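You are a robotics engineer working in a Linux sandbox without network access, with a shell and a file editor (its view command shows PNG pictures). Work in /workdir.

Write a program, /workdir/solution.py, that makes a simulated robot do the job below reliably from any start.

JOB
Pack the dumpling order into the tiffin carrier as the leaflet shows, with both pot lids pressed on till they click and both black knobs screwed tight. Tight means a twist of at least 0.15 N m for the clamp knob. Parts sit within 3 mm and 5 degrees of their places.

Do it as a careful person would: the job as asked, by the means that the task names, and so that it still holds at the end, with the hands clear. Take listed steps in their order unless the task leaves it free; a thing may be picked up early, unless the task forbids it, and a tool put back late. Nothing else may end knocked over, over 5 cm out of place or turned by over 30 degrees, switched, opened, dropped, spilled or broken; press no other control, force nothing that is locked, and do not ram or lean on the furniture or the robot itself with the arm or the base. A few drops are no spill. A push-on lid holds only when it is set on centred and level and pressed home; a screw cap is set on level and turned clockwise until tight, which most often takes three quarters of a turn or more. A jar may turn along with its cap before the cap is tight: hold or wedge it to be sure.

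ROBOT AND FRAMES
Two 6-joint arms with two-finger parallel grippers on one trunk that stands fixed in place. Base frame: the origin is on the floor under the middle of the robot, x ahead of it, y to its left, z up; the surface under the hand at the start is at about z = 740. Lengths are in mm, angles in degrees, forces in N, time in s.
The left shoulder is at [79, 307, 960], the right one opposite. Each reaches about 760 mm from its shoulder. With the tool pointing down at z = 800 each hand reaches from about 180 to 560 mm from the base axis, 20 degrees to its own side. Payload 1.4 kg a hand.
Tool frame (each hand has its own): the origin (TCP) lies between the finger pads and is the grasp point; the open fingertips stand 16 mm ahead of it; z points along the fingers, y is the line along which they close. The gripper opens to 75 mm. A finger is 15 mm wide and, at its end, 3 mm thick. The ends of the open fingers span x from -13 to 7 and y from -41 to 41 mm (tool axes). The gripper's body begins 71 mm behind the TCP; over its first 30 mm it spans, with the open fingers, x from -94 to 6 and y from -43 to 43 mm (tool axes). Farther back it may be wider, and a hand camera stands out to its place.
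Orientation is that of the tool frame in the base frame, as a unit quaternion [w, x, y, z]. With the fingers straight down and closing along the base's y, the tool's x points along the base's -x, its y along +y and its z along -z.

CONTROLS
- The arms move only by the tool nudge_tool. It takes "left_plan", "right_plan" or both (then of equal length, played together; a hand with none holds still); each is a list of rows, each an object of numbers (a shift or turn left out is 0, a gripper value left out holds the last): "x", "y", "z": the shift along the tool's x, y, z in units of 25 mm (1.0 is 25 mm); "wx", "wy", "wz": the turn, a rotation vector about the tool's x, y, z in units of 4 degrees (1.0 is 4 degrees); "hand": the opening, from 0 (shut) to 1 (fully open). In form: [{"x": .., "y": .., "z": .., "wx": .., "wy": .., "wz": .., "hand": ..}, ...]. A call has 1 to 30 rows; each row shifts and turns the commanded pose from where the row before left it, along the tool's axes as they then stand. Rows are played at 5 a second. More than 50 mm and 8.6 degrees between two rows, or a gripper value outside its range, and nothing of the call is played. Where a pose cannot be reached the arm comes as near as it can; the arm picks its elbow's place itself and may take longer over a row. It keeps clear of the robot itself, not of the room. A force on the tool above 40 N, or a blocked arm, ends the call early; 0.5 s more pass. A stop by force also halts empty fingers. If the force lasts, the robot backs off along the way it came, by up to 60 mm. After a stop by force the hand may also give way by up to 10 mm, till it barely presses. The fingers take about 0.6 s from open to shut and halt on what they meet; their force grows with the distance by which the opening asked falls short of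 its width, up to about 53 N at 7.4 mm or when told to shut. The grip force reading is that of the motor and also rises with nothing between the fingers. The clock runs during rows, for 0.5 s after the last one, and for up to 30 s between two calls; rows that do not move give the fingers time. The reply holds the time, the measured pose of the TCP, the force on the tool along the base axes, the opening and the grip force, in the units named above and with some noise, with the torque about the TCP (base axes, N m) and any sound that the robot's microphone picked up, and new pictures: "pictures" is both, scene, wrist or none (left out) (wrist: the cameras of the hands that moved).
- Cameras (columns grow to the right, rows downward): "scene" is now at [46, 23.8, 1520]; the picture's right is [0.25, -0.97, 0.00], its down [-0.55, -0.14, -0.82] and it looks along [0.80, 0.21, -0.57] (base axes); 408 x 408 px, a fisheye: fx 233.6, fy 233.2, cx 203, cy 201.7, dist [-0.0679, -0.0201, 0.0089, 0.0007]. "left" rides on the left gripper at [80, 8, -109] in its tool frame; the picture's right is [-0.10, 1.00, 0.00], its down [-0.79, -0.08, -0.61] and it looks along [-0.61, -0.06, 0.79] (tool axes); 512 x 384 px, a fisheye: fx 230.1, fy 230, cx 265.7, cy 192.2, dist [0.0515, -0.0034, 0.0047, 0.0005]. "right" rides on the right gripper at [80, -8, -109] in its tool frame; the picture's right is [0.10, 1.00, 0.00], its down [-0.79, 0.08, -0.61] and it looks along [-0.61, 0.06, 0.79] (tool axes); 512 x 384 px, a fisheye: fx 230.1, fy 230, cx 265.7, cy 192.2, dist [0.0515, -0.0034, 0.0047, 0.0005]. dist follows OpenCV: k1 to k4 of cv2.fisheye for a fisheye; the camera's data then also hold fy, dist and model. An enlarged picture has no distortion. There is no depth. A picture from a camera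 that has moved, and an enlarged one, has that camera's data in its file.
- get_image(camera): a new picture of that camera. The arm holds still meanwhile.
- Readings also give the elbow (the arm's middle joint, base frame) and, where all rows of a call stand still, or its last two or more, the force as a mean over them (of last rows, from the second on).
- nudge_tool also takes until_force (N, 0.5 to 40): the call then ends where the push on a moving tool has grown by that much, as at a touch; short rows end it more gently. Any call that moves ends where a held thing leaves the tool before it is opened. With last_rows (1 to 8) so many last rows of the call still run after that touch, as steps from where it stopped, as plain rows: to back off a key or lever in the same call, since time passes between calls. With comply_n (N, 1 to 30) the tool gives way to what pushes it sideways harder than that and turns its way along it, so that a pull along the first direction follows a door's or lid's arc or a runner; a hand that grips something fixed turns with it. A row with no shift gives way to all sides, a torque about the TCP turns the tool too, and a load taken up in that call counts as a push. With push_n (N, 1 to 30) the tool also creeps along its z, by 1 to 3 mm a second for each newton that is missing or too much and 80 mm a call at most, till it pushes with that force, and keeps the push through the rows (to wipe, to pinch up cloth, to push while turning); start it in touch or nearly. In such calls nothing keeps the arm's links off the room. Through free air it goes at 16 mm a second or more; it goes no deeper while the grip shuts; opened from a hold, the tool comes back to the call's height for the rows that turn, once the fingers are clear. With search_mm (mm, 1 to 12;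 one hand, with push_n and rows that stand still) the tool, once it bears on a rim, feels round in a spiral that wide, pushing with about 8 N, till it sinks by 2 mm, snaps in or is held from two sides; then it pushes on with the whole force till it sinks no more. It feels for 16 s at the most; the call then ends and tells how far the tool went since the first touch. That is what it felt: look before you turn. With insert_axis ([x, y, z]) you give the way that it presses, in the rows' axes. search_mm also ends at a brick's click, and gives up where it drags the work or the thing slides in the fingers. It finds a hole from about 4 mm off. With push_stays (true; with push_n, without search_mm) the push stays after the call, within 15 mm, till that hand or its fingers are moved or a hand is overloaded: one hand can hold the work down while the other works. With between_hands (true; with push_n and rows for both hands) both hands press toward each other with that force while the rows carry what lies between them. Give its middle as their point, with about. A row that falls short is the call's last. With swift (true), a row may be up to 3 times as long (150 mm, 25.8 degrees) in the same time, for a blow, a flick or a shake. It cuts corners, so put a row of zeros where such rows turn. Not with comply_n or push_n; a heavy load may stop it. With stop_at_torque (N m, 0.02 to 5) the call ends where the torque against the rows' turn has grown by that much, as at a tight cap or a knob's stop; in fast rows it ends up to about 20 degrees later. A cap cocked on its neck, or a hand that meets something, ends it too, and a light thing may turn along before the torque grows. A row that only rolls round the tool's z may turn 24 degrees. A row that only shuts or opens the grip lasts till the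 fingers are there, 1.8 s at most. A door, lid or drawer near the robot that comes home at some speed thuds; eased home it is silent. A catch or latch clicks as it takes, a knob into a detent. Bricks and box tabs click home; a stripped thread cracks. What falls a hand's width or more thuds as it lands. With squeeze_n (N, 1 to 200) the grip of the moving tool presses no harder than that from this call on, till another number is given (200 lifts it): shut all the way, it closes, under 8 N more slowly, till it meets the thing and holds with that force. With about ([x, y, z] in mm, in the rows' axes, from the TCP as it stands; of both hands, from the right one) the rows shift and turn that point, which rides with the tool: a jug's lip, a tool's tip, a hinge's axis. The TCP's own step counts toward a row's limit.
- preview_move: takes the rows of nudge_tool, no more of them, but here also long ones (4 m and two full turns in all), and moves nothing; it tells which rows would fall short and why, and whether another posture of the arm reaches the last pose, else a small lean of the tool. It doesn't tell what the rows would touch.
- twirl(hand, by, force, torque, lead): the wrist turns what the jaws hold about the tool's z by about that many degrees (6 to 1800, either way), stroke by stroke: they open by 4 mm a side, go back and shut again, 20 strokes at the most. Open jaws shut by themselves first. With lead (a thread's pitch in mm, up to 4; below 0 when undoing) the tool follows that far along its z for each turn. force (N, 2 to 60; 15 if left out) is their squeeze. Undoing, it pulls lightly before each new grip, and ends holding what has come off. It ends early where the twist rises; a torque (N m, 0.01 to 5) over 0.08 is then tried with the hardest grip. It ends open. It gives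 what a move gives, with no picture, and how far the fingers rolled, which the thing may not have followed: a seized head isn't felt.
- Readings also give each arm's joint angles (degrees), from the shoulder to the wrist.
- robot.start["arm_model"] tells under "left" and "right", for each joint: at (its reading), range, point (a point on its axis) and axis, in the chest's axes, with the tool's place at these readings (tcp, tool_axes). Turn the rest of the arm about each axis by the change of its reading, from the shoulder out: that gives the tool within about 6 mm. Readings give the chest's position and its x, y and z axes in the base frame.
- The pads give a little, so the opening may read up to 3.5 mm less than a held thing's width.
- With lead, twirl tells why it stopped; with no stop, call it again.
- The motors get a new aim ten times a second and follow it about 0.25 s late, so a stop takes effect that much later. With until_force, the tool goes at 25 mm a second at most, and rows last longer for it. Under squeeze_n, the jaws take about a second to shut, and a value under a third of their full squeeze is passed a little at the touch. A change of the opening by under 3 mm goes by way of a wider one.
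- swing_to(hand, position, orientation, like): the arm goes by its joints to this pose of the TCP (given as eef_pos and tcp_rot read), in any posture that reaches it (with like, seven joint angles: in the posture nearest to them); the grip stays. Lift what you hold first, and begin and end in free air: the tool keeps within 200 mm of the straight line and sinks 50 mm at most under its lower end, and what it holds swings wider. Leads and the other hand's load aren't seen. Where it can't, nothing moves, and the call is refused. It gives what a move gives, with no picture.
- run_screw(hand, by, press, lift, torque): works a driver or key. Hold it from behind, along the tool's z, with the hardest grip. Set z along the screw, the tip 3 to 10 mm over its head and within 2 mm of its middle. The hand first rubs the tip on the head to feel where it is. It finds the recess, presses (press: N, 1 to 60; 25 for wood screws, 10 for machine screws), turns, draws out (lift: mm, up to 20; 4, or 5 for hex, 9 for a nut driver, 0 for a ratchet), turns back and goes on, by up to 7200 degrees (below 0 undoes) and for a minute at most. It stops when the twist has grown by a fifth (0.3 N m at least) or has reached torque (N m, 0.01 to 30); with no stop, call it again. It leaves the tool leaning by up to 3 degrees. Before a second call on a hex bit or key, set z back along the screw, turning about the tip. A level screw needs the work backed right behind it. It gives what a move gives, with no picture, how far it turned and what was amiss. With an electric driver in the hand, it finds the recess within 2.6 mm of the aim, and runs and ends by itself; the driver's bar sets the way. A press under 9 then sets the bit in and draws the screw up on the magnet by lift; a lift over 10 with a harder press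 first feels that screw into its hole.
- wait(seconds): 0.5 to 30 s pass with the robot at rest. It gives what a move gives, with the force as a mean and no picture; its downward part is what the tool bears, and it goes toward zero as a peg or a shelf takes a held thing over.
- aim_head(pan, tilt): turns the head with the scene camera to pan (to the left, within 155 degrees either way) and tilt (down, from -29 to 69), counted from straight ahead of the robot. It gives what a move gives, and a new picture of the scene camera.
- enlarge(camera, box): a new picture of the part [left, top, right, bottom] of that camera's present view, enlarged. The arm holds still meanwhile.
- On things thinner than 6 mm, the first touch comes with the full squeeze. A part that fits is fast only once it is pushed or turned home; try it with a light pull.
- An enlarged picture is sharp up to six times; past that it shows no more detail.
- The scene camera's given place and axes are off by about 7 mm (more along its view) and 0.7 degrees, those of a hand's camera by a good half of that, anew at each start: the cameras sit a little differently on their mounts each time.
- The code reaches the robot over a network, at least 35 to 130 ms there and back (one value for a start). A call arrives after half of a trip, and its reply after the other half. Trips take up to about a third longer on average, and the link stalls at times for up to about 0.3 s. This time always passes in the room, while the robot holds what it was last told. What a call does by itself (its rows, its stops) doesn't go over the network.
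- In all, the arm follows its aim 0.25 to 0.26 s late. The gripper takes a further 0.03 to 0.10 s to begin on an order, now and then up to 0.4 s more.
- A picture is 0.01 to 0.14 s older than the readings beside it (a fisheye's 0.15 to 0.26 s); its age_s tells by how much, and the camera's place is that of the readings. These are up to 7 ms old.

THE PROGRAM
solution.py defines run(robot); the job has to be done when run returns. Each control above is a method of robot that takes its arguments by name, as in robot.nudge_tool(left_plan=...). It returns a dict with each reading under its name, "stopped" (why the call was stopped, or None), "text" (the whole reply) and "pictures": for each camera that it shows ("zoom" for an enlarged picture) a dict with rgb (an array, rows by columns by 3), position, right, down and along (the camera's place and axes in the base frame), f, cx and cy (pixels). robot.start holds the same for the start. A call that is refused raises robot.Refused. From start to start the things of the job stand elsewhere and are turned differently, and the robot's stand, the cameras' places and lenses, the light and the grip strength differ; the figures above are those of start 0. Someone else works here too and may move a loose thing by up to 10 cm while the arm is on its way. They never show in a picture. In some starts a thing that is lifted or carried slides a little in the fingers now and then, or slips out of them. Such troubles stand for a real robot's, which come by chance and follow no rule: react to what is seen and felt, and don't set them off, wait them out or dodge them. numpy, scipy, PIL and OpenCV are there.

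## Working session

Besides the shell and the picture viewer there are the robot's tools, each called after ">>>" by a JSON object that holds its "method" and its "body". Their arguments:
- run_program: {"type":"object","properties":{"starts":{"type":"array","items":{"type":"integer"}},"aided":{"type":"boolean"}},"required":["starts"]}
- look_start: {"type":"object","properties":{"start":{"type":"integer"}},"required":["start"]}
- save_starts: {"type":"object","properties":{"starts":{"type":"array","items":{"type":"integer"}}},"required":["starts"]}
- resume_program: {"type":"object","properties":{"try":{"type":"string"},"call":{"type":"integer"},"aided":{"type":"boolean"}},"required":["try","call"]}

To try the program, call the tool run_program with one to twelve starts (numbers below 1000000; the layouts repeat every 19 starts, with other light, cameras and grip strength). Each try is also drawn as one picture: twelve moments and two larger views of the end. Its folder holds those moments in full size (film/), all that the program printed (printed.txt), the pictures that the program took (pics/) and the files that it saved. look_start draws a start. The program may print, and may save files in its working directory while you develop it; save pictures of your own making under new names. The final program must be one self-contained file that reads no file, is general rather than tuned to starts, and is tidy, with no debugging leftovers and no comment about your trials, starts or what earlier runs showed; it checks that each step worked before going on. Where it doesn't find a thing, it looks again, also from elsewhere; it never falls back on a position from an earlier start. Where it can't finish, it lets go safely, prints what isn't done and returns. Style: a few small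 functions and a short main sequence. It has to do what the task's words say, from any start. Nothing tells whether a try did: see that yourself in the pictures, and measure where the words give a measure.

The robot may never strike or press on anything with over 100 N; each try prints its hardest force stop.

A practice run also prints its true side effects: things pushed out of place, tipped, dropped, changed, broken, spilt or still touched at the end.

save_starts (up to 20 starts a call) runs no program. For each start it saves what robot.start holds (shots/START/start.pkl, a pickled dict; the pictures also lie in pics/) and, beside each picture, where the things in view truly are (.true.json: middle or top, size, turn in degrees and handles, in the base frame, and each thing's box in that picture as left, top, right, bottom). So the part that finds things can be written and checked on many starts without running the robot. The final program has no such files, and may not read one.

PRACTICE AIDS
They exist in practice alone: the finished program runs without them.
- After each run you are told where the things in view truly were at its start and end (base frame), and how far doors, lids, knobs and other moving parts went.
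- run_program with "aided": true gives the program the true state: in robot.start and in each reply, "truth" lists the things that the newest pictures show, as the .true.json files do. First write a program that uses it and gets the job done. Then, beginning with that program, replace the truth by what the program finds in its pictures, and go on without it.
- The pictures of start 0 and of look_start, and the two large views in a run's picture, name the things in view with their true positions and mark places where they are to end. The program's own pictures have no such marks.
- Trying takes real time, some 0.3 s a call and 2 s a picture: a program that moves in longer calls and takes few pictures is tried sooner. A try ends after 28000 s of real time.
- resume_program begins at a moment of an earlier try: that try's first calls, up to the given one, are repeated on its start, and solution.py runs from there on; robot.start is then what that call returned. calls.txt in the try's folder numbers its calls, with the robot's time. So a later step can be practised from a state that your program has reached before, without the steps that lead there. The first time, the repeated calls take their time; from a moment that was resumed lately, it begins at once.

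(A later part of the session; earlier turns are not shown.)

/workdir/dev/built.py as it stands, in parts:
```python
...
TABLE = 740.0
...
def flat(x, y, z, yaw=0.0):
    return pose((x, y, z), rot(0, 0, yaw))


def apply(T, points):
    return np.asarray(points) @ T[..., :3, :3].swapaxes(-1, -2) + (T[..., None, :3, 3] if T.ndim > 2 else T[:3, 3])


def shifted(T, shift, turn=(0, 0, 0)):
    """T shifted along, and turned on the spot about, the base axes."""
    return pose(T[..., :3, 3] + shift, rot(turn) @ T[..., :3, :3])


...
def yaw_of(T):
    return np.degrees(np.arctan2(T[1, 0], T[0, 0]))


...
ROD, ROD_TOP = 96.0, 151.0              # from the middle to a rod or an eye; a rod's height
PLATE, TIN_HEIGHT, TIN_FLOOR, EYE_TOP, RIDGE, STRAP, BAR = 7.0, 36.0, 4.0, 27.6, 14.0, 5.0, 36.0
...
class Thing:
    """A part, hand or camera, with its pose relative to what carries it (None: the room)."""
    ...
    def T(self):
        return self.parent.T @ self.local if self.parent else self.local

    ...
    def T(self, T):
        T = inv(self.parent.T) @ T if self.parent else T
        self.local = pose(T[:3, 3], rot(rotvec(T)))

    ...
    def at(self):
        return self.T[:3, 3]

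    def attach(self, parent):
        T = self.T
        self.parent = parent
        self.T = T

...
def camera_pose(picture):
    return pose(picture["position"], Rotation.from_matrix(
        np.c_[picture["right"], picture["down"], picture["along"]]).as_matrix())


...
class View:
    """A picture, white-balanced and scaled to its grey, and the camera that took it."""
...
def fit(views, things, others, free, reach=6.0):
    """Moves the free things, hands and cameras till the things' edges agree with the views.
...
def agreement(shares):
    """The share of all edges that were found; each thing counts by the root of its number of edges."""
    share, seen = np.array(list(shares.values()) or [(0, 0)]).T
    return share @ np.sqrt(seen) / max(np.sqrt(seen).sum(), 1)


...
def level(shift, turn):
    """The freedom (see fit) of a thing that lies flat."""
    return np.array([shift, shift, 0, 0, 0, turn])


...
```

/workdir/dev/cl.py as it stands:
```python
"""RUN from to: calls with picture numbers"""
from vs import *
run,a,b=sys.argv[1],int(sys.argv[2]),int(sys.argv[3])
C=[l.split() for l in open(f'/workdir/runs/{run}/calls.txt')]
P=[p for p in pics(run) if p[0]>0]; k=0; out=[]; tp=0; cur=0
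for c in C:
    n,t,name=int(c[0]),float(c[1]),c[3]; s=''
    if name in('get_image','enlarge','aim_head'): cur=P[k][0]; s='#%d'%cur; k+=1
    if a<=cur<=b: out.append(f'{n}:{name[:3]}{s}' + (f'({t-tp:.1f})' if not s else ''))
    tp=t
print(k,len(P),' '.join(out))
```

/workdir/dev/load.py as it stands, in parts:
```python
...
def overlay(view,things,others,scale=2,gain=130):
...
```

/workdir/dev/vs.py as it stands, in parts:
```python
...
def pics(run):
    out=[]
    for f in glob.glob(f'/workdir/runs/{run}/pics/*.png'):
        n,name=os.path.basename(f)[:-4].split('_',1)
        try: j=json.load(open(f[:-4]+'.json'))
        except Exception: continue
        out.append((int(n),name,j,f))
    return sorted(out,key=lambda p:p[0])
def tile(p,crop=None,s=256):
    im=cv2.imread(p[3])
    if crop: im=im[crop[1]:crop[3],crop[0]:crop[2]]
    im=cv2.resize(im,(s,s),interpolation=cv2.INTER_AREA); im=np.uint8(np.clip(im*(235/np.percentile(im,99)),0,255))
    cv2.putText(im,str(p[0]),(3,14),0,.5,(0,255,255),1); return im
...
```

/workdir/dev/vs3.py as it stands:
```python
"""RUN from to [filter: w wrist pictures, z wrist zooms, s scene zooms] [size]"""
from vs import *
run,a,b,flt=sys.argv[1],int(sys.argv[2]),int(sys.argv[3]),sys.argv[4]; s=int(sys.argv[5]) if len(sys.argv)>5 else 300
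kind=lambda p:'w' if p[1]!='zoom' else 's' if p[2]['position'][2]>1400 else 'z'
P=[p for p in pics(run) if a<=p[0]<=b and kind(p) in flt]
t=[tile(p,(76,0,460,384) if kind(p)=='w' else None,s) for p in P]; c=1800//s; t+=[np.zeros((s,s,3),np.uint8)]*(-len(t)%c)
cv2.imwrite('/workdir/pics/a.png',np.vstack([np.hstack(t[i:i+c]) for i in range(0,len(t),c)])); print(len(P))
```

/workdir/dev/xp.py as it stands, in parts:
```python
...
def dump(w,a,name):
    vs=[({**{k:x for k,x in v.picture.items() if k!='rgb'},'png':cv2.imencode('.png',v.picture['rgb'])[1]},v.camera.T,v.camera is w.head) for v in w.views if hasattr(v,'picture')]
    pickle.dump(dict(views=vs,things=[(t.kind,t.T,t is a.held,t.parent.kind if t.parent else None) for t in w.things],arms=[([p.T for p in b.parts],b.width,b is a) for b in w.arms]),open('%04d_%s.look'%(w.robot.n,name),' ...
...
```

>>> {"method": "run_program", "body": {"starts": [145,147,148,152]}}

```text
start 145: the program ran to its end; ended at 1841 s after 1074 calls; force stops 0; side effects: none; picture: runs/050_start145/film.png
truly, at the start (base frame, mm): carrier frame middle [578.0, 19.0, 815.0], turned -83.0 degrees; parcel tin middle [691.0, 314.0, 758.0], turned 141.0 degrees; steamed leaf parcel middle [508.0, 487.0, 748.0], turned -123.0 degrees; steamed leaf parcel middle [395.0, 336.0, 748.0], turned -18.0 degrees; steamed leaf parcel middle [399.0, 265.0, 748.0], turned 161.0 degrees; parcel tin middle [528.0, -245.0, 758.0], turned -87.0 degrees; steamed leaf parcel middle [410.0, 191.0, 748.0], turned -15.0 degrees; steamed leaf parcel middle [369.0, 92.0, 748.0], turned -88.0 degrees; steamed leaf parcel middle [355.0, -217.0, 748.0], turned 78.0 degrees; sauce tin middle [518.0, 280.0, 758.0], turned -92.0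 degrees; sauce pot middle [376.0, -7.0, 751.0], turned -130.0 degrees; sauce pot middle [477.0, 77.0, 751.0], turned -24.0 degrees; chilli dish middle [403.0, -319.0, 750.0], turned 174.0 degrees; tin cover middle [638.0, -220.0, 747.0], turned -88.0 degrees; carrying handle middle [669.0, 60.0, 762.0], turned -84.0 degrees; sauce pot lid middle [464.0, -439.0, 745.0], turned 80.0 degrees
truly, at the end (base frame, mm): carrier frame middle [369.0, 5.0, 815.0], turned -93.0 degrees; parcel tin middle [369.0, 5.0, 765.0], turned 87.0 degrees; parcel tin middle [369.0, 6.0, 801.0], turned 86.0 degrees; sauce tin middle [370.0, 6.0, 837.0], turned -93.0 degrees; tin cover middle [369.0, 6.0, 862.0], turned 87.0 degrees; carrying handle middle [370.0, 5.0, 891.0], turned -93.0 degrees; clamp knob middle [363.0, -90.0, 881.0], turned -55.0 degrees; clamp knob middle [374.0, 101.0, 881.0], turned -3.0 degrees
Setback after 0 steps: the pot is not where it was

start 147: the program ran to its end; ended at 1783 s after 1031 calls; force stops 0; side effects: none; picture: runs/050_start147/film.png
truly, at the start (base frame, mm): carrier frame middle [577.0, 18.0, 815.0], turned -86.0 degrees; parcel tin middle [725.0, 333.0, 758.0], turned -75.0 degrees; steamed leaf parcel middle [396.0, 435.0, 748.0], turned -61.0 degrees; steamed leaf parcel middle [387.0, 324.0, 748.0], turned 16.0 degrees; steamed leaf parcel middle [385.0, 258.0, 748.0], turned 6.0 degrees; parcel tin middle [522.0, -240.0, 758.0], turned -96.0 degrees; steamed leaf parcel middle [400.0, 195.0, 748.0], turned -10.0 degrees; steamed leaf parcel middle [424.0, 135.0, 748.0], turned 179.0 degrees; steamed leaf parcel middle [385.0, 19.0, 748.0], turned -2.0 degrees; sauce tin middle [518.0, 280.0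, 758.0], turned -92.0 degrees; sauce pot middle [447.0, -78.0, 751.0], turned -150.0 degrees; sauce pot middle [366.0, -64.0, 751.0], turned -114.0 degrees; chilli dish middle [405.0, -206.0, 750.0], turned -50.0 degrees; tin cover middle [637.0, -242.0, 747.0], turned -92.0 degrees; carrying handle middle [662.0, 31.0, 762.0], turned -87.0 degrees; sauce pot lid middle [474.0, 51.0, 745.0], turned 94.0 degrees
truly, at the end (base frame, mm): carrier frame middle [369.0, -20.0, 815.0], turned -94.0 degrees; parcel tin middle [370.0, -19.0, 765.0], turned -94.0 degrees; parcel tin middle [369.0, -19.0, 801.0], turned -94.0 degrees; sauce tin middle [369.0, -20.0, 837.0], turned 86.0 degrees; tin cover middle [369.0, -20.0, 862.0], turned -94.0 degrees; carrying handle middle [370.0, -20.0, 891.0], turned -94.0 degrees; clamp knob middle [375.0, 76.0, 881.0], turned -166.0 degrees; clamp knob middle [363.0, -116.0, 881.0], turned 62.0 degrees
Setback after 2 steps: stopped in row 11 (left hand): the held thing left the tool; the commanded pose is now the measured one
Setback after 2 steps: the parcel has slipped out
Setback after 14 steps: stopped in row 14 (right hand): the held thing left the tool; the commanded pose is now the measured one

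start 148: the program ran to its end; ended at 1923 s after 1104 calls; force stops 0; side effects: none; picture: runs/050_start148/film.png
truly, at the start (base frame, mm): carrier frame middle [633.0, 96.0, 815.0], turned -86.0 degrees; parcel tin middle [744.0, 427.0, 758.0], turned 177.0 degrees; steamed leaf parcel middle [436.0, 506.0, 748.0], turned -101.0 degrees; steamed leaf parcel middle [546.0, 505.0, 748.0], turned 48.0 degrees; steamed leaf parcel middle [445.0, 287.0, 748.0], turned -160.0 degrees; parcel tin middle [554.0, -211.0, 758.0], turned 91.0 degrees; steamed leaf parcel middle [687.0, 276.0, 748.0], turned 68.0 degrees; steamed leaf parcel middle [446.0, 174.0, 748.0], turned -113.0 degrees; steamed leaf parcel middle [525.0, 137.0, 748.0], turned 88.0 degrees; sauce tin middle [571.0, 345.0, 758.0], turned -87.0 degrees; sauce pot middle [575.0, -62.0, 751.0], turned -62.0 degrees; sauce pot middle [522.0, 33.0, 751.0], turned 43.0 degrees; chilli dish middle [518.0, -385.0, 750.0], turned 79.0 degrees; tin cover middle [667.0, -169.0, 747.0], turned -91.0 degrees; carrying handle middle [731.0, 80.0, 762.0], turned -89.0 degrees; sauce pot lid middle [489.0, -48.0, 745.0], turned 120.0 degrees
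truly, at the end (base frame, mm): carrier frame middle [414.0, 19.0, 815.0], turned -91.0 degrees; parcel tin middle [414.0, 18.0, 765.0], turned 89.0 degrees; parcel tin middle [414.0, 18.0, 801.0], turned 89.0 degrees; sauce tin middle [414.0, 18.0, 837.0], turned -92.0 degrees; tin cover middle [415.0, 19.0, 862.0], turned -91.0 degrees; carrying handle middle [415.0, 18.0, 891.0], turned -91.0 degrees; clamp knob middle [417.0, 115.0, 881.0], turned -31.0 degrees; clamp knob middle [412.0, -77.0, 881.0], turned -142.0 degrees
Setback after 7 steps: stopped in row 9 (left hand): the held thing left the tool; the commanded pose is now the measured one

start 152: the program ran to its end; ended at 1073 s after 630 calls; force stops 0; side effects: none; picture: runs/050_start152/film.png
truly, at the start (base frame, mm): carrier frame middle [628.0, -37.0, 815.0], turned -92.0 degrees; parcel tin middle [786.0, 289.0, 758.0], turned 171.0 degrees; steamed leaf parcel middle [465.0, 326.0, 748.0], turned 20.0 degrees; steamed leaf parcel middle [472.0, 259.0, 748.0], turned -16.0 degrees; steamed leaf parcel middle [460.0, 114.0, 748.0], turned 62.0 degrees; parcel tin middle [580.0, -269.0, 758.0], turned -89.0 degrees; steamed leaf parcel middle [446.0, 405.0, 748.0], turned 81.0 degrees; steamed leaf parcel middle [726.0, 143.0, 748.0], turned 178.0 degrees; steamed leaf parcel middle [452.0, -69.0, 748.0], turned -87.0 degrees; sauce tin middle [573.0, 254.0, 758.0], turned -90.0 degrees; sauce pot middle [465.0, 23.0, 751.0], turned 1.0 degrees; sauce pot middle [469.0, -182.0, 751.0], turned 17.0 degrees; chilli dish middle [435.0, -447.0, 750.0], turned 111.0 degrees; tin cover middle [783.0, -332.0, 747.0], turned -166.0 degrees; carrying handle middle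 [714.0, -58.0, 762.0], turned -87.0 degrees; sauce pot lid middle [472.0, -308.0, 745.0], turned -81.0 degrees
truly, at the end (base frame, mm): carrier frame middle [421.0, 69.0, 815.0], turned -96.0 degrees; parcel tin middle [427.0, 69.0, 765.0], turned 87.0 degrees; steamed leaf parcel middle [465.0, 326.0, 748.0], turned 20.0 degrees; steamed leaf parcel middle [472.0, 259.0, 748.0], turned -16.0 degrees; steamed leaf parcel middle [463.0, 183.0, 748.0], turned -11.0 degrees; parcel tin middle [580.0, -269.0, 758.0], turned -89.0 degrees; steamed leaf parcel middle [446.0, 405.0, 748.0], turned 81.0 degrees; steamed leaf parcel middle [726.0, 143.0, 748.0], turned 178.0 degrees; steamed leaf parcel middle [425.0, -365.0, 748.0], turned 135.0 degrees; sauce tin middle [535.0, 31.0, 758.0], turned -90.0 degrees; sauce pot middle [508.0, -386.0, 751.0], turned 121.0 degrees; sauce pot middle [469.0, -182.0, 751.0], turned 17.0 degrees; chilli dish middle [435.0, -447.0, 750.0], turned 111.0 degrees; tin cover middle [783.0, -332.0, 747.0], turned -166.0 degrees; carrying handle middle [714.0, -58.0, 762.0], turned -87.0 degrees; sauce pot lid middle [472.0, -308.0, 745.0], turned -81.0 degrees
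Setback after 0 steps: the blue tin hasn't gone down the rods
Setback after 0 steps: not found: frame
Setback after 0 steps: not found: frame
Setback after 0 steps: not found: frame
Setback after 0 steps: not found: frame
Setback after 0 steps: not found: frame
Setback after 0 steps: not found: frame
Setback after 0 steps: not found: frame
Setback after 0 steps: not found: frame
Setback after 0 steps: not found: frame
Setback after 0 steps: not found: frame
Not done: placing the blue tin (frame)
Not done: placing the parcel (blue tin)
Not done: placing the parcel (blue tin)
Not done: placing the parcel (blue tin)
Not done: placing the yellow tin (frame)
Not done: placing the parcel (yellow tin)
Not done: placing the parcel (yellow tin)
Not done: placing the parcel (yellow tin)
Not done: placing the red tin (frame)
Not done: placing the dish (red tin)
Not done: placing the pot (red tin)
Not done: placing the pot (red tin)
Not done: placing the lid (red tin)
Not done: placing the lid (red tin)
Not done: placing the cover (frame)
Not done: placing the handle (frame)
Not done: placing the knob (frame)
Not done: placing the knob (frame)
Not done: screwing down the knob (frame)
Not done: screwing down the knob (frame)
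Not done: screwing down the knob (frame)
Not done: screwing down the knob (frame)
```

```bash
cd /workdir/dev; export OMP_NUM_THREADS=1 OPENBLAS_NUM_THREADS=1; python3 cl.py 050_start152 100 330 | cut -c1-4200; python3 vs3.py 050_start152 140 290 wzs 225
```

```text
330 330 82:get#102 83:nud(2.0) 84:nud(1.8) 85:nud(1.6) 86:nud(1.2) 87:nud(1.8) 88:get#109 89:nud(7.3) 90:nud(1.6) 91:get#113 92:nud(2.0) 93:get#115 94:nud(1.9) 95:nud(1.4) 96:nud(1.8) 97:get#120 98:nud(6.0) 99:get#122 100:nud(2.3) 101:nud(1.7) 102:nud(1.6) 103:nud(1.2) 104:nud(1.8) 105:get#129 106:nud(4.8) 107:get#131 108:nud(2.1) 109:nud(1.7) 110:nud(1.8) 111:nud(1.8) 112:get#137 113:nud(1.9) 114:nud(1.4) 115:nud(1.8) 116:get#142 117:nud(6.1) 118:get#144 119:nud(2.3) 120:nud(1.8) 121:nud(1.6) 122:nud(1.2) 123:nud(1.8) 124:get#151 125:nud(5.8) 126:get#153 127:nud(2.0) 128:nud(1.8) 129:get#157 130:nud(2.0) 131:nud(6.6) 132:nud(1.2) 133:get#161 134:nud(2.0) 135:nud(1.8) 136:nud(1.8) 137:get#166 138:nud(1.9) 139:nud(1.8) 140:nud(1.8) 141:enl#170 142:nud(5.6) 143:nud(1.3) 144:nud(5.0) 145:nud(2.0) 146:nud(1.2) 147:nud(1.2) 148:nud(2.0) 149:get#179 150:nud(2.2) 151:get#182 152:nud(20.9) 153:swi(0.8) 154:nud(4.8) 155:get#187 156:nud(2.1) 157:nud(1.8) 158:get#190 159:nud(2.0) 160:nud(1.8) 161:nud(1.2) 162:nud(1.8) 163:get#196 164:nud(4.3) 165:get#198 166:nud(2.1) 167:nud(1.8) 168:nud(1.6) 169:nud(1.2) 170:nud(2.0) 171:get#204 172:nud(13.8) 173:get#207 174:nud(2.4) 175:get#209 176:nud(1.9) 177:nud(1.8) 178:nud(1.7) 179:nud(1.8) 180:nud(1.4) 181:nud(1.7) 182:get#216 183:nud(7.2) 184:get#219 185:nud(2.2) 186:nud(1.7) 187:nud(1.8) 188:nud(1.8) 189:nud(1.6) 190:nud(1.1) 191:nud(2.5) 192:get#227 193:nud(6.1) 194:get#229 195:nud(2.1) 196:get#232 197:nud(2.2) 198:nud(1.8) 199:nud(1.2) 200:nud(1.8) 201:get#237 202:nud(6.3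) 203:get#239 204:nud(2.3) 205:nud(1.8) 206:nud(1.8) 207:nud(1.8) 208:get#245 209:enl#246 210:enl#247 211:enl#248 212:nud(2.3) 213:nud(1.8) 214:nud(1.8) 215:nud(1.7) 216:get#253 217:enl#254 218:enl#255 219:enl#256 220:nud(2.4) 221:nud(6.0) 222:nud(1.4) 223:get#260 224:enl#261 225:enl#262 226:enl#263 227:nud(2.4) 228:get#266 229:nud(2.1) 230:nud(1.7) 231:nud(1.8) 232:get#270 233:enl#271 234:enl#272 235:enl#273 236:nud(2.8) 237:nud(6.0) 238:nud(1.3) 239:get#277 240:enl#278 241:enl#279 242:enl#280 243:nud(2.6) 244:get#282 245:nud(2.1) 246:nud(1.8) 247:nud(1.8) 248:nud(1.8) 249:get#288 250:enl#289 251:enl#290 252:enl#291 253:nud(2.1) 254:get#293 255:enl#294 256:enl#295 257:enl#296 258:nud(2.5) 259:get#298 260:enl#299 261:enl#300 262:enl#301 263:nud(3.4) 264:get#303 265:enl#304 266:nud(5.1) 267:get#306 268:nud(3.2) 269:get#308 270:enl#309 271:nud(9.1) 272:nud(1.2) 273:nud(2.6) 274:get#314 275:enl#315 276:enl#316 277:enl#317 278:nud(4.1) 279:nud(6.4) 280:swi(0.8) 281:swi(0.8) 282:enl#322 283:enl#323 284:enl#324 285:enl#325 286:enl#326 287:enl#327 288:enl#328 289:enl#329 290:enl#330
49
```

View /workdir/pics/a.png

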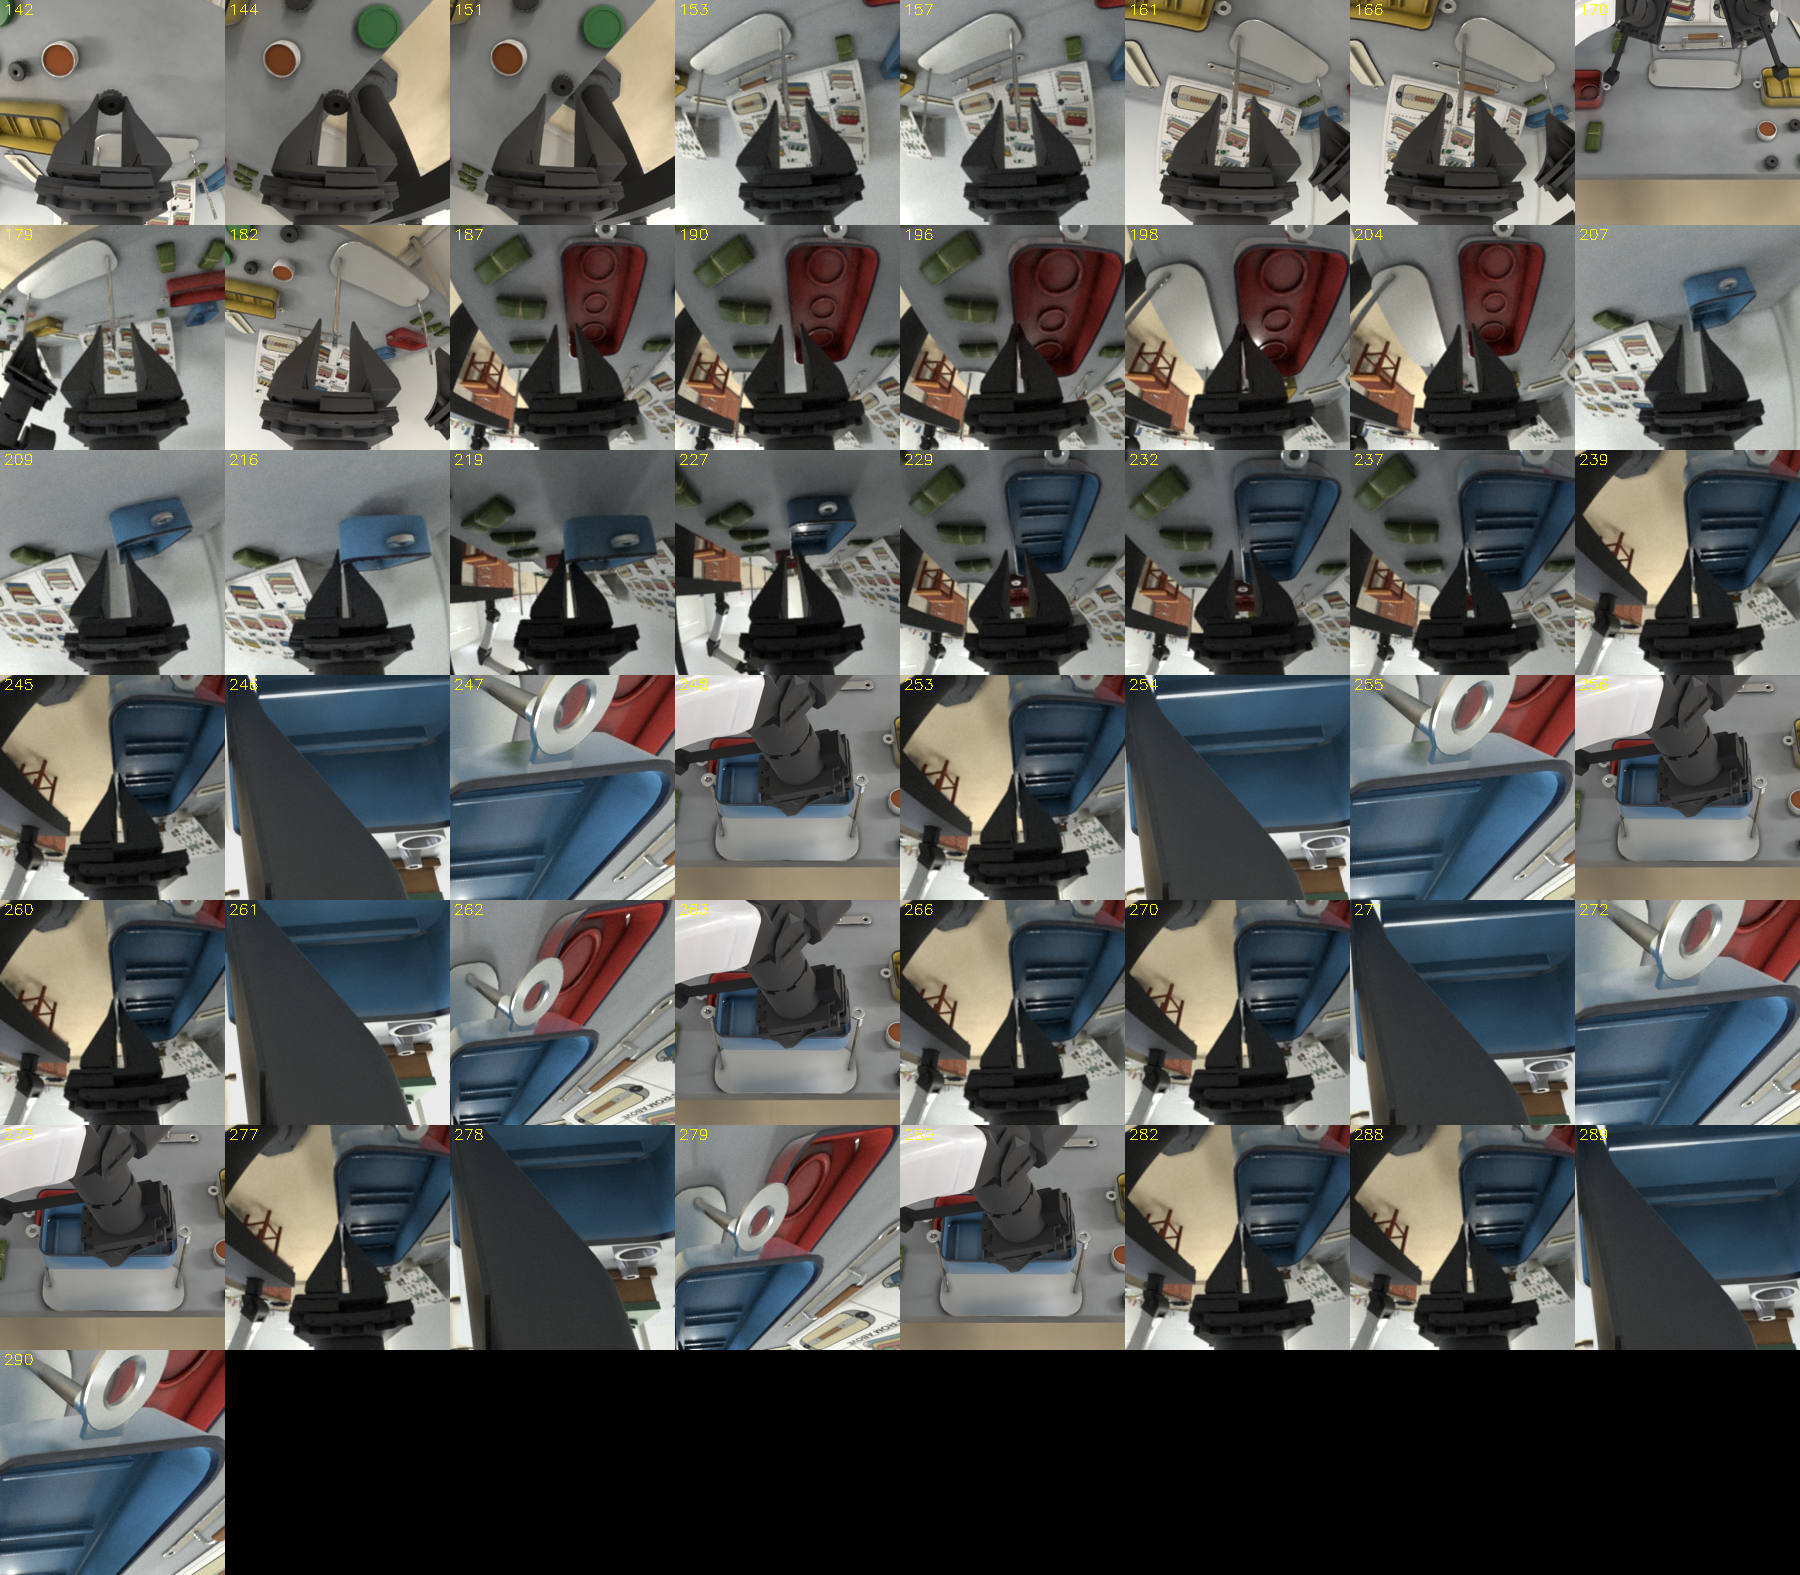

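```bash
cd /workdir/dev; export OMP_NUM_THREADS=1 OPENBLAS_NUM_THREADS=1; python3 - <<'E'
from vs import *
P={p[0]:p for p in pics('050_start152')}
ns=[239,245,247,248,262,263,295,296,298,300,301,303,304,306,308,309,314,315,316,317,322,327,329,331]
t=[tile(P[n],(76,0,460,384) if P[n][1]!='zoom' else None,300) for n in ns]
cv2.imwrite('/workdir/pics/a.png',np.vstack([np.hstack(t[i:i+6]) for i in range(0,len(t),6)]))
E
cat ../src/c*
```

```text
# ---------------------------------------------------------------- matching shapes with pictures

SWELL = 0.3     # how much bigger or smaller than its shape a thing may look, all round


def camera_pose(picture):
    return pose(picture["position"], Rotation.from_matrix(
        np.c_[picture["right"], picture["down"], picture["along"]]).as_matrix())


def has_hue(hsv, look):
    """0 to 1: how well colours agree with a hue of HUES."""
    centre, width, saturation = HUES[look]
    return np.clip(1.5 - abs(wrap(hsv[..., 0] - centre)) / width, 0, 1) * np.clip(
        (hsv[..., 1] / saturation - .7) / .6, 0, 1)


class View:
    """A picture, white-balanced and scaled to its grey, and the camera that took it."""

    def __init__(self, picture, camera):
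        self.camera, self.dist = camera, picture.get("dist")
        self.f = np.array([picture["f"], picture.get("fy", picture["f"])])
        self.centre = np.array([picture["cx"], picture["cy"]])
        rgb = cv2.GaussianBlur(picture["rgb"].astype(np.float32), (0, 0), .7)
        some = rgb[::4, ::4].reshape(-1, 3)
        greys = some[(np.ptp(some, axis=1) < .2 * some.max(1)) & (some.max(1) > 70)]
        self.grey = np.float32(np.median(greys, 0) if len(greys) > 200 else 120)
        self.rgb = rgb / self.grey
        self.size = np.array(rgb.shape[1::-1])

    def pixels(self, points):
        x, y, z = np.moveaxis(apply(inv(self.camera.T), points), -1, 0)
        scale = 1 / np.maximum(z, 1e-3)
        if self.dist is not None:
            r = np.hypot(x, y) + 1e-9
            t = np.arctan2(r, z)
            scale = t * np.polyval([*self.dist[::-1], 1], t * t) / r
        return np.stack([x * scale, y * scale], -1) * self.f + self.centre

    def shows(self, points, border=4):
        uv = self.pixels(points)
        ahead = unit(apply(inv(self.camera.T), points))[..., 2] > .5
        return ahead & (uv > border).all(-1) & (uv < self.size - border).all(-1)

    def colours(self, uv):
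        uv = uv.astype(np.float32)
        return cv2.remap(self.rgb, uv[..., 0], uv[..., 1], cv2.INTER_LINEAR, borderMode=cv2.BORDER_REPLICATE)

    def edges(self, thing, others):
        """The thing's visible edge samples: points and outward normals (in its own frame), and looks."""
        e, eye = thing.shape.edges, apply(inv(thing.T), self.camera.at)
        sight = unit(eye - e[:, :3])
        facing1, facing2 = (sight * e[:, 6:9]).sum(1), (sight * e[:, 9:12]).sum(1)
        keep = np.where(e[:, 13] > 0, facing1 > .15, facing1 * facing2 < 0)
        e, sight = e[keep], sight[keep]
        normals = unit(np.cross(e[:, 3:6], sight))
        normals *= np.sign((normals * (e[:, 9:12] + e[:, 6:9] * (1 - e[:, 13:14]))).sum(1))[:, None]
        points = e[:, :3] + e[:, 12:13] * normals
        world = apply(thing.T, points)
        keep = self.shows(world)
        for other in others:
            if keep.any() and other.may_hide(thing, self.camera.at):
                keep[keep] = ~other.hides(world[keep], self.camera.at, -1.2 if other is thing else other.margin)
        return points[keep], normals[keep], e[keep, 14].astype(int)

    def match(self, points, normals, looks, reach):
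        """Seeks each edge within reach (mm) along its normal: its offset in mm, its clarity, and px per mm."""
        uv = self.pixels(points)
        along = np.cross(normals, unit(points - self.camera.at))
        tangent, step = unit(self.pixels(points + along) - uv), self.pixels(points + normals) - uv
        across = tangent[:, ::-1] * (1, -1)
        scale = (step * across).sum(1)
        across, scale = across * np.sign(scale)[:, None], abs(scale)
        reach = np.clip(reach * scale, 1.5, 60)
        half = int(reach.max()) + 4
        offsets = np.arange(-half, half + 1.0)
        line = uv[:, None] + offsets[None, :, None] * across[:, None]
        rgb = sum(self.colours(line + k * tangent[:, None]) for k in (-1.2, 0, 1.2)) / 3
        fall = (rgb[:, 1:-3] - rgb[:, 3:-1]) / (.25 + 1.25 * rgb[:, 2:-2].max(-1, keepdims=True))
        score, hsv = norm(fall, axis=-1) / 1.73, cv2.cvtColor(rgb, cv2.COLOR_RGB2HSV)
        for index in np.unique(looks):
            rows, look = looks == index, LOOKS[index]
            if look in HUES:
                hue = has_hue(hsv[rows], look)
                score[rows] *= 2 * np.clip(hue[:, :-4] - hue[:, 4:], 0, .5)
            elif look != "any":
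                brighter = hsv[rows, 1:-3, 2] > hsv[rows, 3:-1, 2]
                score[rows] *= brighter == (look == "light")
        offsets = offsets[2:-2]
        peaks = (score[:, 1:-1] >= score[:, :-2]) & (score[:, 1:-1] > score[:, 2:])
        near = np.exp(-(offsets[1:-1] / reach[:, None]) ** 2) * (abs(offsets[1:-1]) <= reach[:, None])
        rated = np.sqrt(np.minimum(score[:, 1:-1], .25)) * peaks * near
        rows, best = np.arange(len(uv)), rated.argmax(1) + 1
        a, b, c = score[rows, best - 1], score[rows, best], score[rows, best + 1]
        offset = offsets[best] + np.clip((a - c) / np.minimum(2 * (a - 2 * b + c), -1e-9), -.5, .5)
        return offset / scale, np.clip(b / .03 - .7, 0, 1) * (rated.max(1) > 0), scale


def compare(edges, nodes, reach):
    """A row for each edge sample: its offset, clarity and noise, and how each node's motion would move it."""
    rows = {}
    for view, thing, points, normals, looks in edges:
        points, normals = apply(thing.T, points), normals @ thing.T[:3, :3].T
        offset, clarity, scale = view.match(points, normals, looks, reach)
        slopes = np.zeros((len(points), len(nodes), 6))
        for k, node in enumerate(nodes):
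            if sign := thing.rides_on(node) - view.camera.rides_on(node):
                axes = sign * node.T[:3, :3]
                slopes[:, k] = np.c_[normals @ axes, np.radians(np.cross(points - node.at, normals)) @ axes]
        rows.setdefault(thing, []).append(
            np.c_[offset, clarity, np.hypot(.35 / scale, .2), slopes.reshape(len(points), -1)])
    return {thing: np.vstack(parts) for thing, parts in rows.items()}


def fit(views, things, others, free, reach=6.0):
    """Moves the free things, hands and cameras till the things' edges agree with the views.

    free maps each to how far it may be off along and about its own x, y and z. others may hide edges.
    Returns for each thing the share of its visible edges that were found, and their number.
    """
    nodes = list(free)
    prior = np.concatenate([1 / np.maximum(free[node], 1e-3) ** 2 for node in nodes] or [[]])
    moved, drift = np.zeros(len(prior)), np.inf
    for _ in range(14):
        if drift > 2:
            edges = [(view, thing, *view.edges(thing, others)) for view in views for thing in things
                     if view.shows(apply(thing.T, thing.shape.corners[::7]), -30).any()]
            edges, drift = [entry for entry in edges if len(entry[2]) > 2], 0
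        rows = compare(edges, nodes, reach)
        if not rows or not nodes:
            break
        table = np.vstack(list(rows.values()))
        offset, clarity, noise = table[:, :3].T
        J = np.c_[table[:, 3:], block_diag(*(np.ones((len(r), 1)) for r in rows.values()))]
        stiffness = np.diag(np.r_[prior, [SWELL ** -2] * len(rows)])
        pull, step = np.r_[prior * moved, [0] * len(rows)], np.zeros(J.shape[1])
        for spread in reach * np.array([.7, .5, .35, .25, .2]):
            weight = .2 * clarity / noise ** 2 / (1 + ((offset - J @ step) / np.hypot(noise, spread)) ** 2) ** 2
            step = np.linalg.solve(J.T * weight @ J + stiffness, J.T @ (weight * offset) - pull)
        step = step[:len(prior)]
        for node, (shift, turn) in zip(nodes, step.reshape(-1, 2, 3)):
            node.local = node.local @ pose(shift, rot(turn))
        travel = np.percentile(abs(table[:, 3:] @ step), 95)
        moved, drift = moved + step, drift + travel
        if travel < .15 * reach:
            if reach <= 1.2:
                break
            reach = max(reach * .45, 1.2)
    found = {thing: (r[:, 1] * (abs(r[:, 0]) < 2 * r[:, 2] + .2)) for thing, r in rows.items()}
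    return {thing: (found[thing].mean(), len(found[thing])) if thing in found else (0, 0) for thing in things}


def agreement(shares):
    """The share of all edges that were found; each thing counts by the root of its number of edges."""
    share, seen = np.array(list(shares.values()) or [(0, 0)]).T
    return share @ np.sqrt(seen) / max(np.sqrt(seen).sum(), 1)
```

View /workdir/pics/a.png

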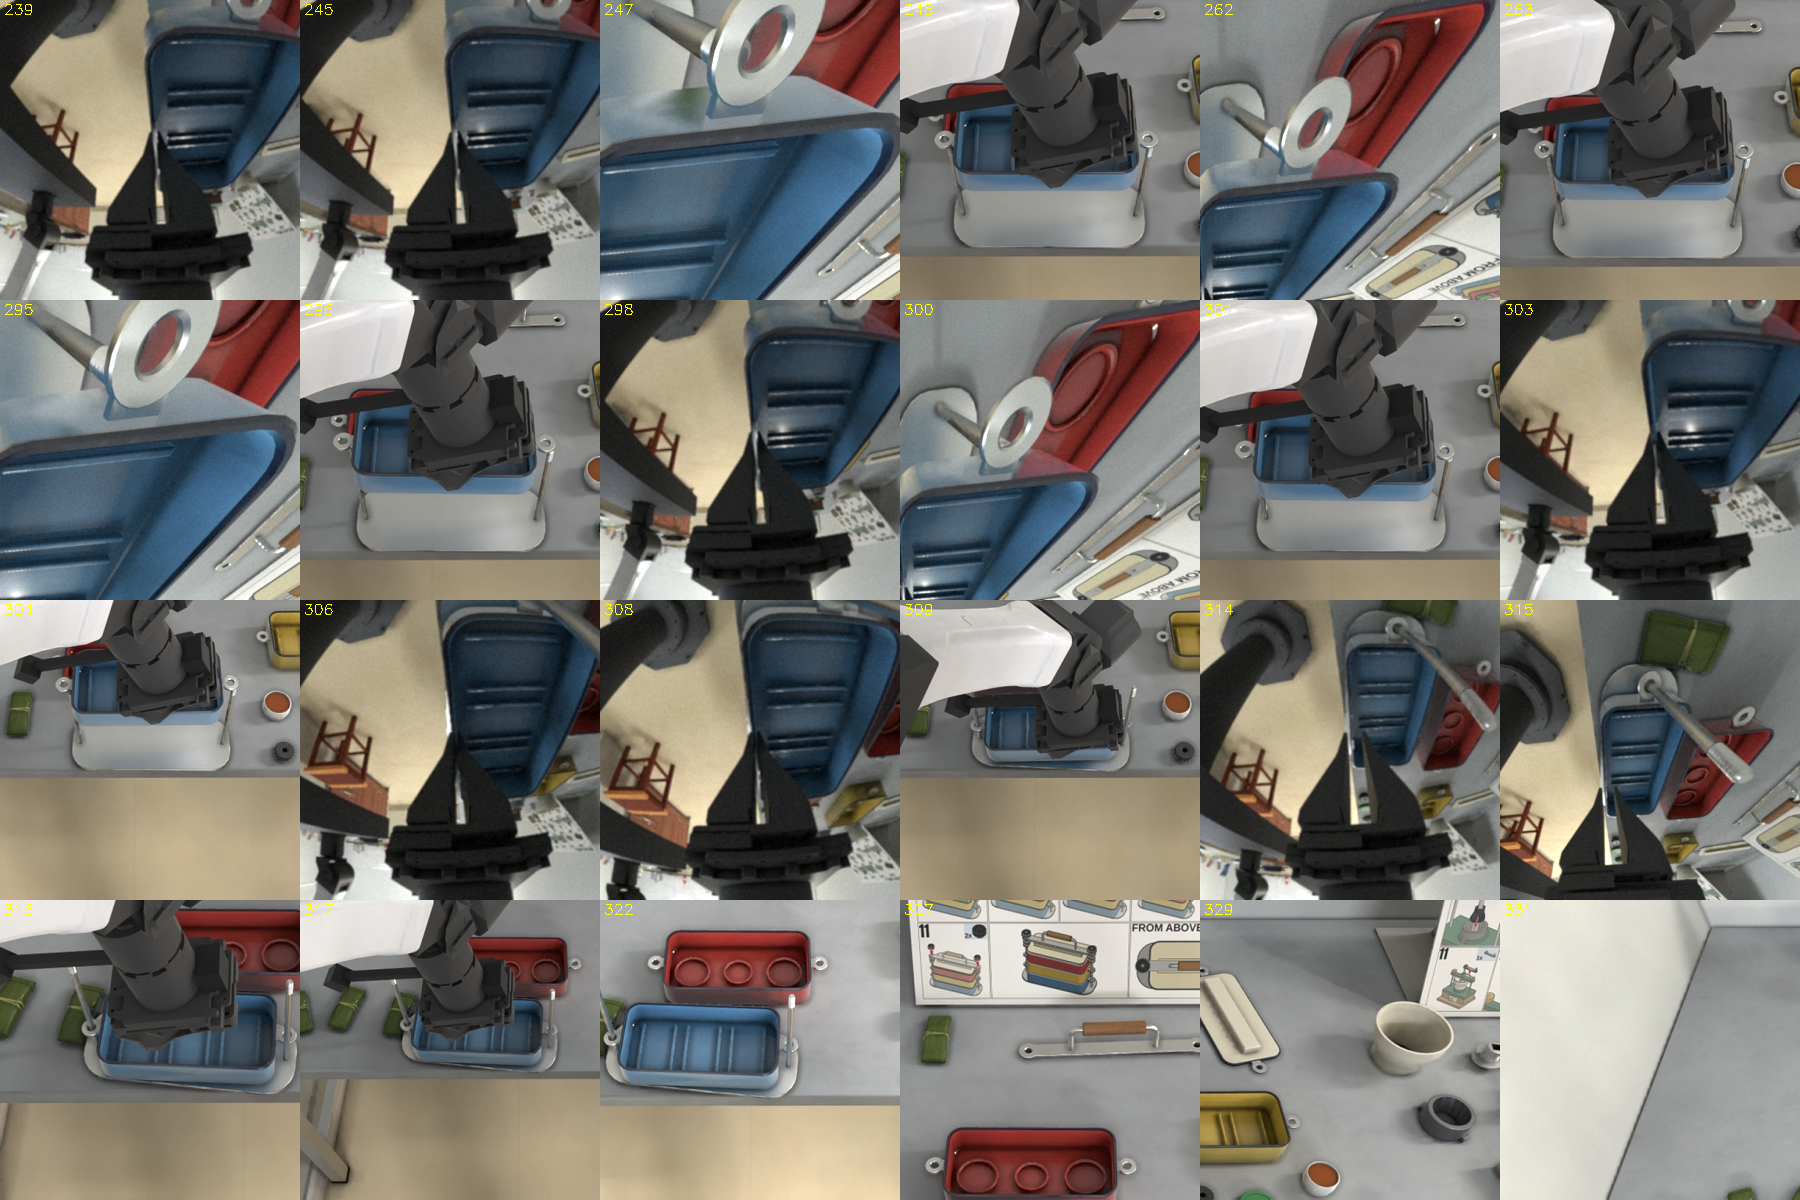

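```bash
cd /workdir/dev; export OMP_NUM_THREADS=1 OPENBLAS_NUM_THREADS=1; grep -n "def overlay" -A14 load.py; cat > g2.py <<'E'
from load import *
from vs import pics
run='050_start152'; by={p[0]:p for p in pics(run)}
pic=lambda n:{**by[n][2],'rgb':cv2.imread(by[n][3])[...,::-1].copy()}
head=Thing('camera',camera_pose(pic(322)))
sv=lambda n:View(pic(n),Thing('camera',camera_pose(pic(n)),head0) if 0 else head)
known=[Thing('yellow tin',flat(580,-269,TABLE,-89)),Thing('cover',flat(783,-332,TABLE,-166)),Thing('handle',flat(714,-58,TABLE,-87)),Thing('red tin',flat(535,31,TABLE,-90)),
 Thing('parcel',flat(465,326,TABLE,20)),Thing('parcel',flat(472,259,TABLE,-16)),Thing('parcel',flat(446,405,TABLE,81)),Thing('parcel',flat(726,143,TABLE,178)),Thing('pot',flat(469,-182,TABLE)),Thing('pot',flat(508,-386,TABLE)),Thing('lid',flat(472,-308,TABLE))]
h0=head.T.copy()
def sv(n):
    c=Thing('camera',inv(h0)@camera_pose(pic(n))); c.parent=head; return View(pic(n),c)
if __name__=='__main__':
    v=[sv(n) for n in range(322,332)]
    for reach in (16,10,5): sh=fit(v,known,known,{head:np.array([9,9,9,1,1,1.])},reach)
    print('calib %.2f'%agreement(sh))
    best=[]
    for y in (0,10,20):
      for x in (412,420,428):
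        fr=Thing('frame',flat(x,y,TABLE,-90)); vv=[sv(248)]
        for reach in (12,5): s=fit(vv,[fr],[fr],{fr:level(8,4)},reach)[fr]
        best.append((s[0],fr)); 
    for s,fr in sorted(best,key=lambda b:-b[0])[:3]: print('frame',round(s,2),fr.at.round(1),round(yaw_of(fr.T),1))
    fr=max(best,key=lambda b:b[0])[1]
    pickle.dump((head.T,fr.T),open('g2.pkl','wb'))
    for n in (239,245,253,260,293,298,303): print(n,np.round(pic(n)['position'],1))
    print(np.round(camera_pose(pic(245)),2))
E
python3 g2.py
```

```text
6:def overlay(view,things,others,scale=2,gain=130):
7-    im=cv2.resize(np.clip(view.rgb*gain,0,255).astype(np.uint8),None,fx=scale,fy=scale,interpolation=cv2.INTER_CUBIC)
8-    for t in things:
9-        p,n,l=view.edges(t,others)
10-        if len(p)==0: continue
11-        W=apply(t.T,p); off,cl,sc=view.match(W,n@t.T[:3,:3].T,l,1.5)
12-        for uv,o,c,s in zip(view.pixels(W),off,cl,sc):
13-            ok=c>.5 and abs(o)<2*np.hypot(.35/s,.2)+.2
14-            cv2.circle(im,tuple((((uv+.5)*scale-.5)*16).astype(int)),14,(0,255,255) if ok else (255,0,255),-1,cv2.LINE_AA,4)
15-    return im
16-def from_truth(truth):
17-    out=[]
18-    for t in truth:
19-        n=t['name']; c=t['centre']
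20-        k={'carrier frame':'frame','steamed leaf parcel':'parcel','sauce tin':'red tin','sauce pot':'pot','chilli dish':'dish','tin cover':'cover','carrying handle':'handle','sauce pot lid':'lid','parcel tin':'blue tin' if c[1]>100 else 'yellow tin'}.get(n,n)
calib 0.84
frame 0.65 [415.6  -7.6 740. ] -90.3
frame 0.65 [415.6  -7.6 740. ] -90.3
frame 0.65 [415.6  -7.6 740. ] -90.3
239 [ 368.7  100.3 1000.7]
245 [370.  100.1 979.4]
253 [372.1 102.4 977.3]
260 [374.9 101.4 972.4]
293 [370.3 103.8 985.5]
298 [369.6 103.6 972.9]
303 [369.4 104.2 964.4]
[[  1.    -0.08  -0.02 370.  ]
 [ -0.05  -0.5   -0.86 100.1 ]
 [  0.06   0.86  -0.5  979.4 ]
 [  0.     0.     0.     1.  ]]
```

```bash
cd /workdir/dev; export OMP_NUM_THREADS=1 OPENBLAS_NUM_THREADS=1; cat > g3.py <<'E'
from g2 import *
hT,fT=pickle.load(open('g2.pkl','rb')); head.T=hT; fr=Thing('frame',fT)
def wv(ns):
    c0=camera_pose(pic(ns[0])); cam=Thing('camera',c0); out=[]
    for n in ns:
        c=Thing('camera',inv(c0)@camera_pose(pic(n))); c.parent=cam; out.append(View(pic(n),c))
    return cam,out
ims=[]
for ns,sn in (((245,246,247),248),((293,294,295),296)):
    cam,vs_=wv(ns); c0=cam.T.copy(); S=sv(sn)
    # tin relative to camera
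    res=[]
    for dz in (-8,0,8):
      for dx in (-6,0,6):
        tin=Thing('blue tin',fT@flat(0,0,ROD_TOP-EYE_TOP+7)); tin.T=shifted(tin.T,np.array([dx,0,dz]))
        for reach in (20,12,6,3): s=fit(vs_,[tin],[tin],{tin:np.array([9,9,9,5,5,5.])},reach)[tin]
        res.append((s[0],tin))
    s,tin=max(res,key=lambda r:r[0]); print('tin share',round(s,2)); tin.attach(cam)
    # camera from the scene view of the tin and the wrist view of all else
    res=[]; th=known+[fr,tin]
    for turn in ((0,0,0),(3,0,0),(-3,0,0),(0,3,0),(0,-3,0)):
      for dx in (-5,0,5):
        cam.T=c0; d=fT@flat(0,0,ROD_TOP-EYE_TOP+7); T=shifted(cam.T,0,np.array(turn,float)); cam.T=T; cam.T=shifted(cam.T,d[:3,3]-tin.at+(dx,0,0))
        for reach in (14,8,4): sh=fit(vs_+[S],th,th,{cam:np.array([6,6,6,3,3,3.])},reach)
        e=apply(inv(fT)@tin.T,np.array([(-96,0,24.6),(96,0,24.6)]))
        res.append((agreement(sh),sh[fr],sh[tin],e.round(1).tolist(),cam.T.copy()))
    res.sort(key=lambda r:-r[0])
    for r in res[::2]: print(np.round(r[0],2),np.round(r[1],2),np.round(r[2],2),r[3])
    cam.T=res[0][4]
    ims.append(np.hstack([cv2.resize(overlay(v,th,th,2),(600,600) if k else (800,600)) for k,v in enumerate((vs_[0],vs_[2],S))]))
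cv2.imwrite('/workdir/pics/a.png',np.vstack(ims)[...,::-1])
E
time python3 g3.py
```

```text
tin share 0.43
0.51 [  0.85 436.  ] [   0.43 1264.  ] [[-100.3, -2.2, 158.4], [91.7, -0.8, 157.5]]
0.51 [  0.85 436.  ] [   0.43 1264.  ] [[-100.3, -2.2, 158.4], [91.7, -0.8, 157.5]]
0.51 [  0.85 436.  ] [   0.43 1264.  ] [[-100.3, -2.2, 158.4], [91.7, -0.8, 157.5]]
0.51 [  0.85 436.  ] [   0.43 1264.  ] [[-100.3, -2.2, 158.4], [91.7, -0.8, 157.5]]
0.51 [  0.85 436.  ] [   0.43 1264.  ] [[-100.3, -2.2, 158.4], [91.7, -0.8, 157.5]]
0.51 [  0.85 436.  ] [   0.43 1264.  ] [[-100.3, -2.2, 158.4], [91.7, -0.8, 157.5]]
0.43 [  0.75 411.  ] [   0.39 1260.  ] [[-100.8, 3.8, 148.5], [90.5, -4.5, 163.1]]
0.42 [  0.81 435.  ] [   0.45 1264.  ] [[-100.2, -1.3, 157.9], [91.8, -1.5, 160.3]]
tin share 0.45
0.53 [  0.85 454.  ] [   0.49 1268.  ] [[-103.6, -2.7, 165.2], [88.4, -3.8, 163.9]]
0.53 [  0.85 454.  ] [   0.49 1268.  ] [[-103.6, -2.7, 165.2], [88.4, -3.8, 163.9]]
0.53 [  0.85 454.  ] [   0.49 1268.  ] [[-103.6, -2.7, 165.2], [88.4, -3.8, 163.9]]
0.53 [  0.85 454.  ] [   0.49 1268.  ] [[-103.6, -2.7, 165.2], [88.4, -3.8, 163.9]]
0.53 [  0.85 454.  ] [   0.49 1268.  ] [[-103.6, -2.7, 165.2], [88.4, -3.8, 163.9]]
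0.53 [  0.85 454.  ] [   0.49 1268.  ] [[-103.6, -2.7, 165.2], [88.4, -3.8, 163.9]]
0.53 [  0.85 454.  ] [   0.49 1268.  ] [[-103.6, -2.7, 165.2], [88.4, -3.8, 163.9]]
0.37 [  0.68 622.  ] [   0.39 1245.  ] [[-99.3, 6.1, 144.1], [92.5, 13.4, 138.4]]
real	0m39.550s
user	0m38.940s
sys	0m0.104s
```

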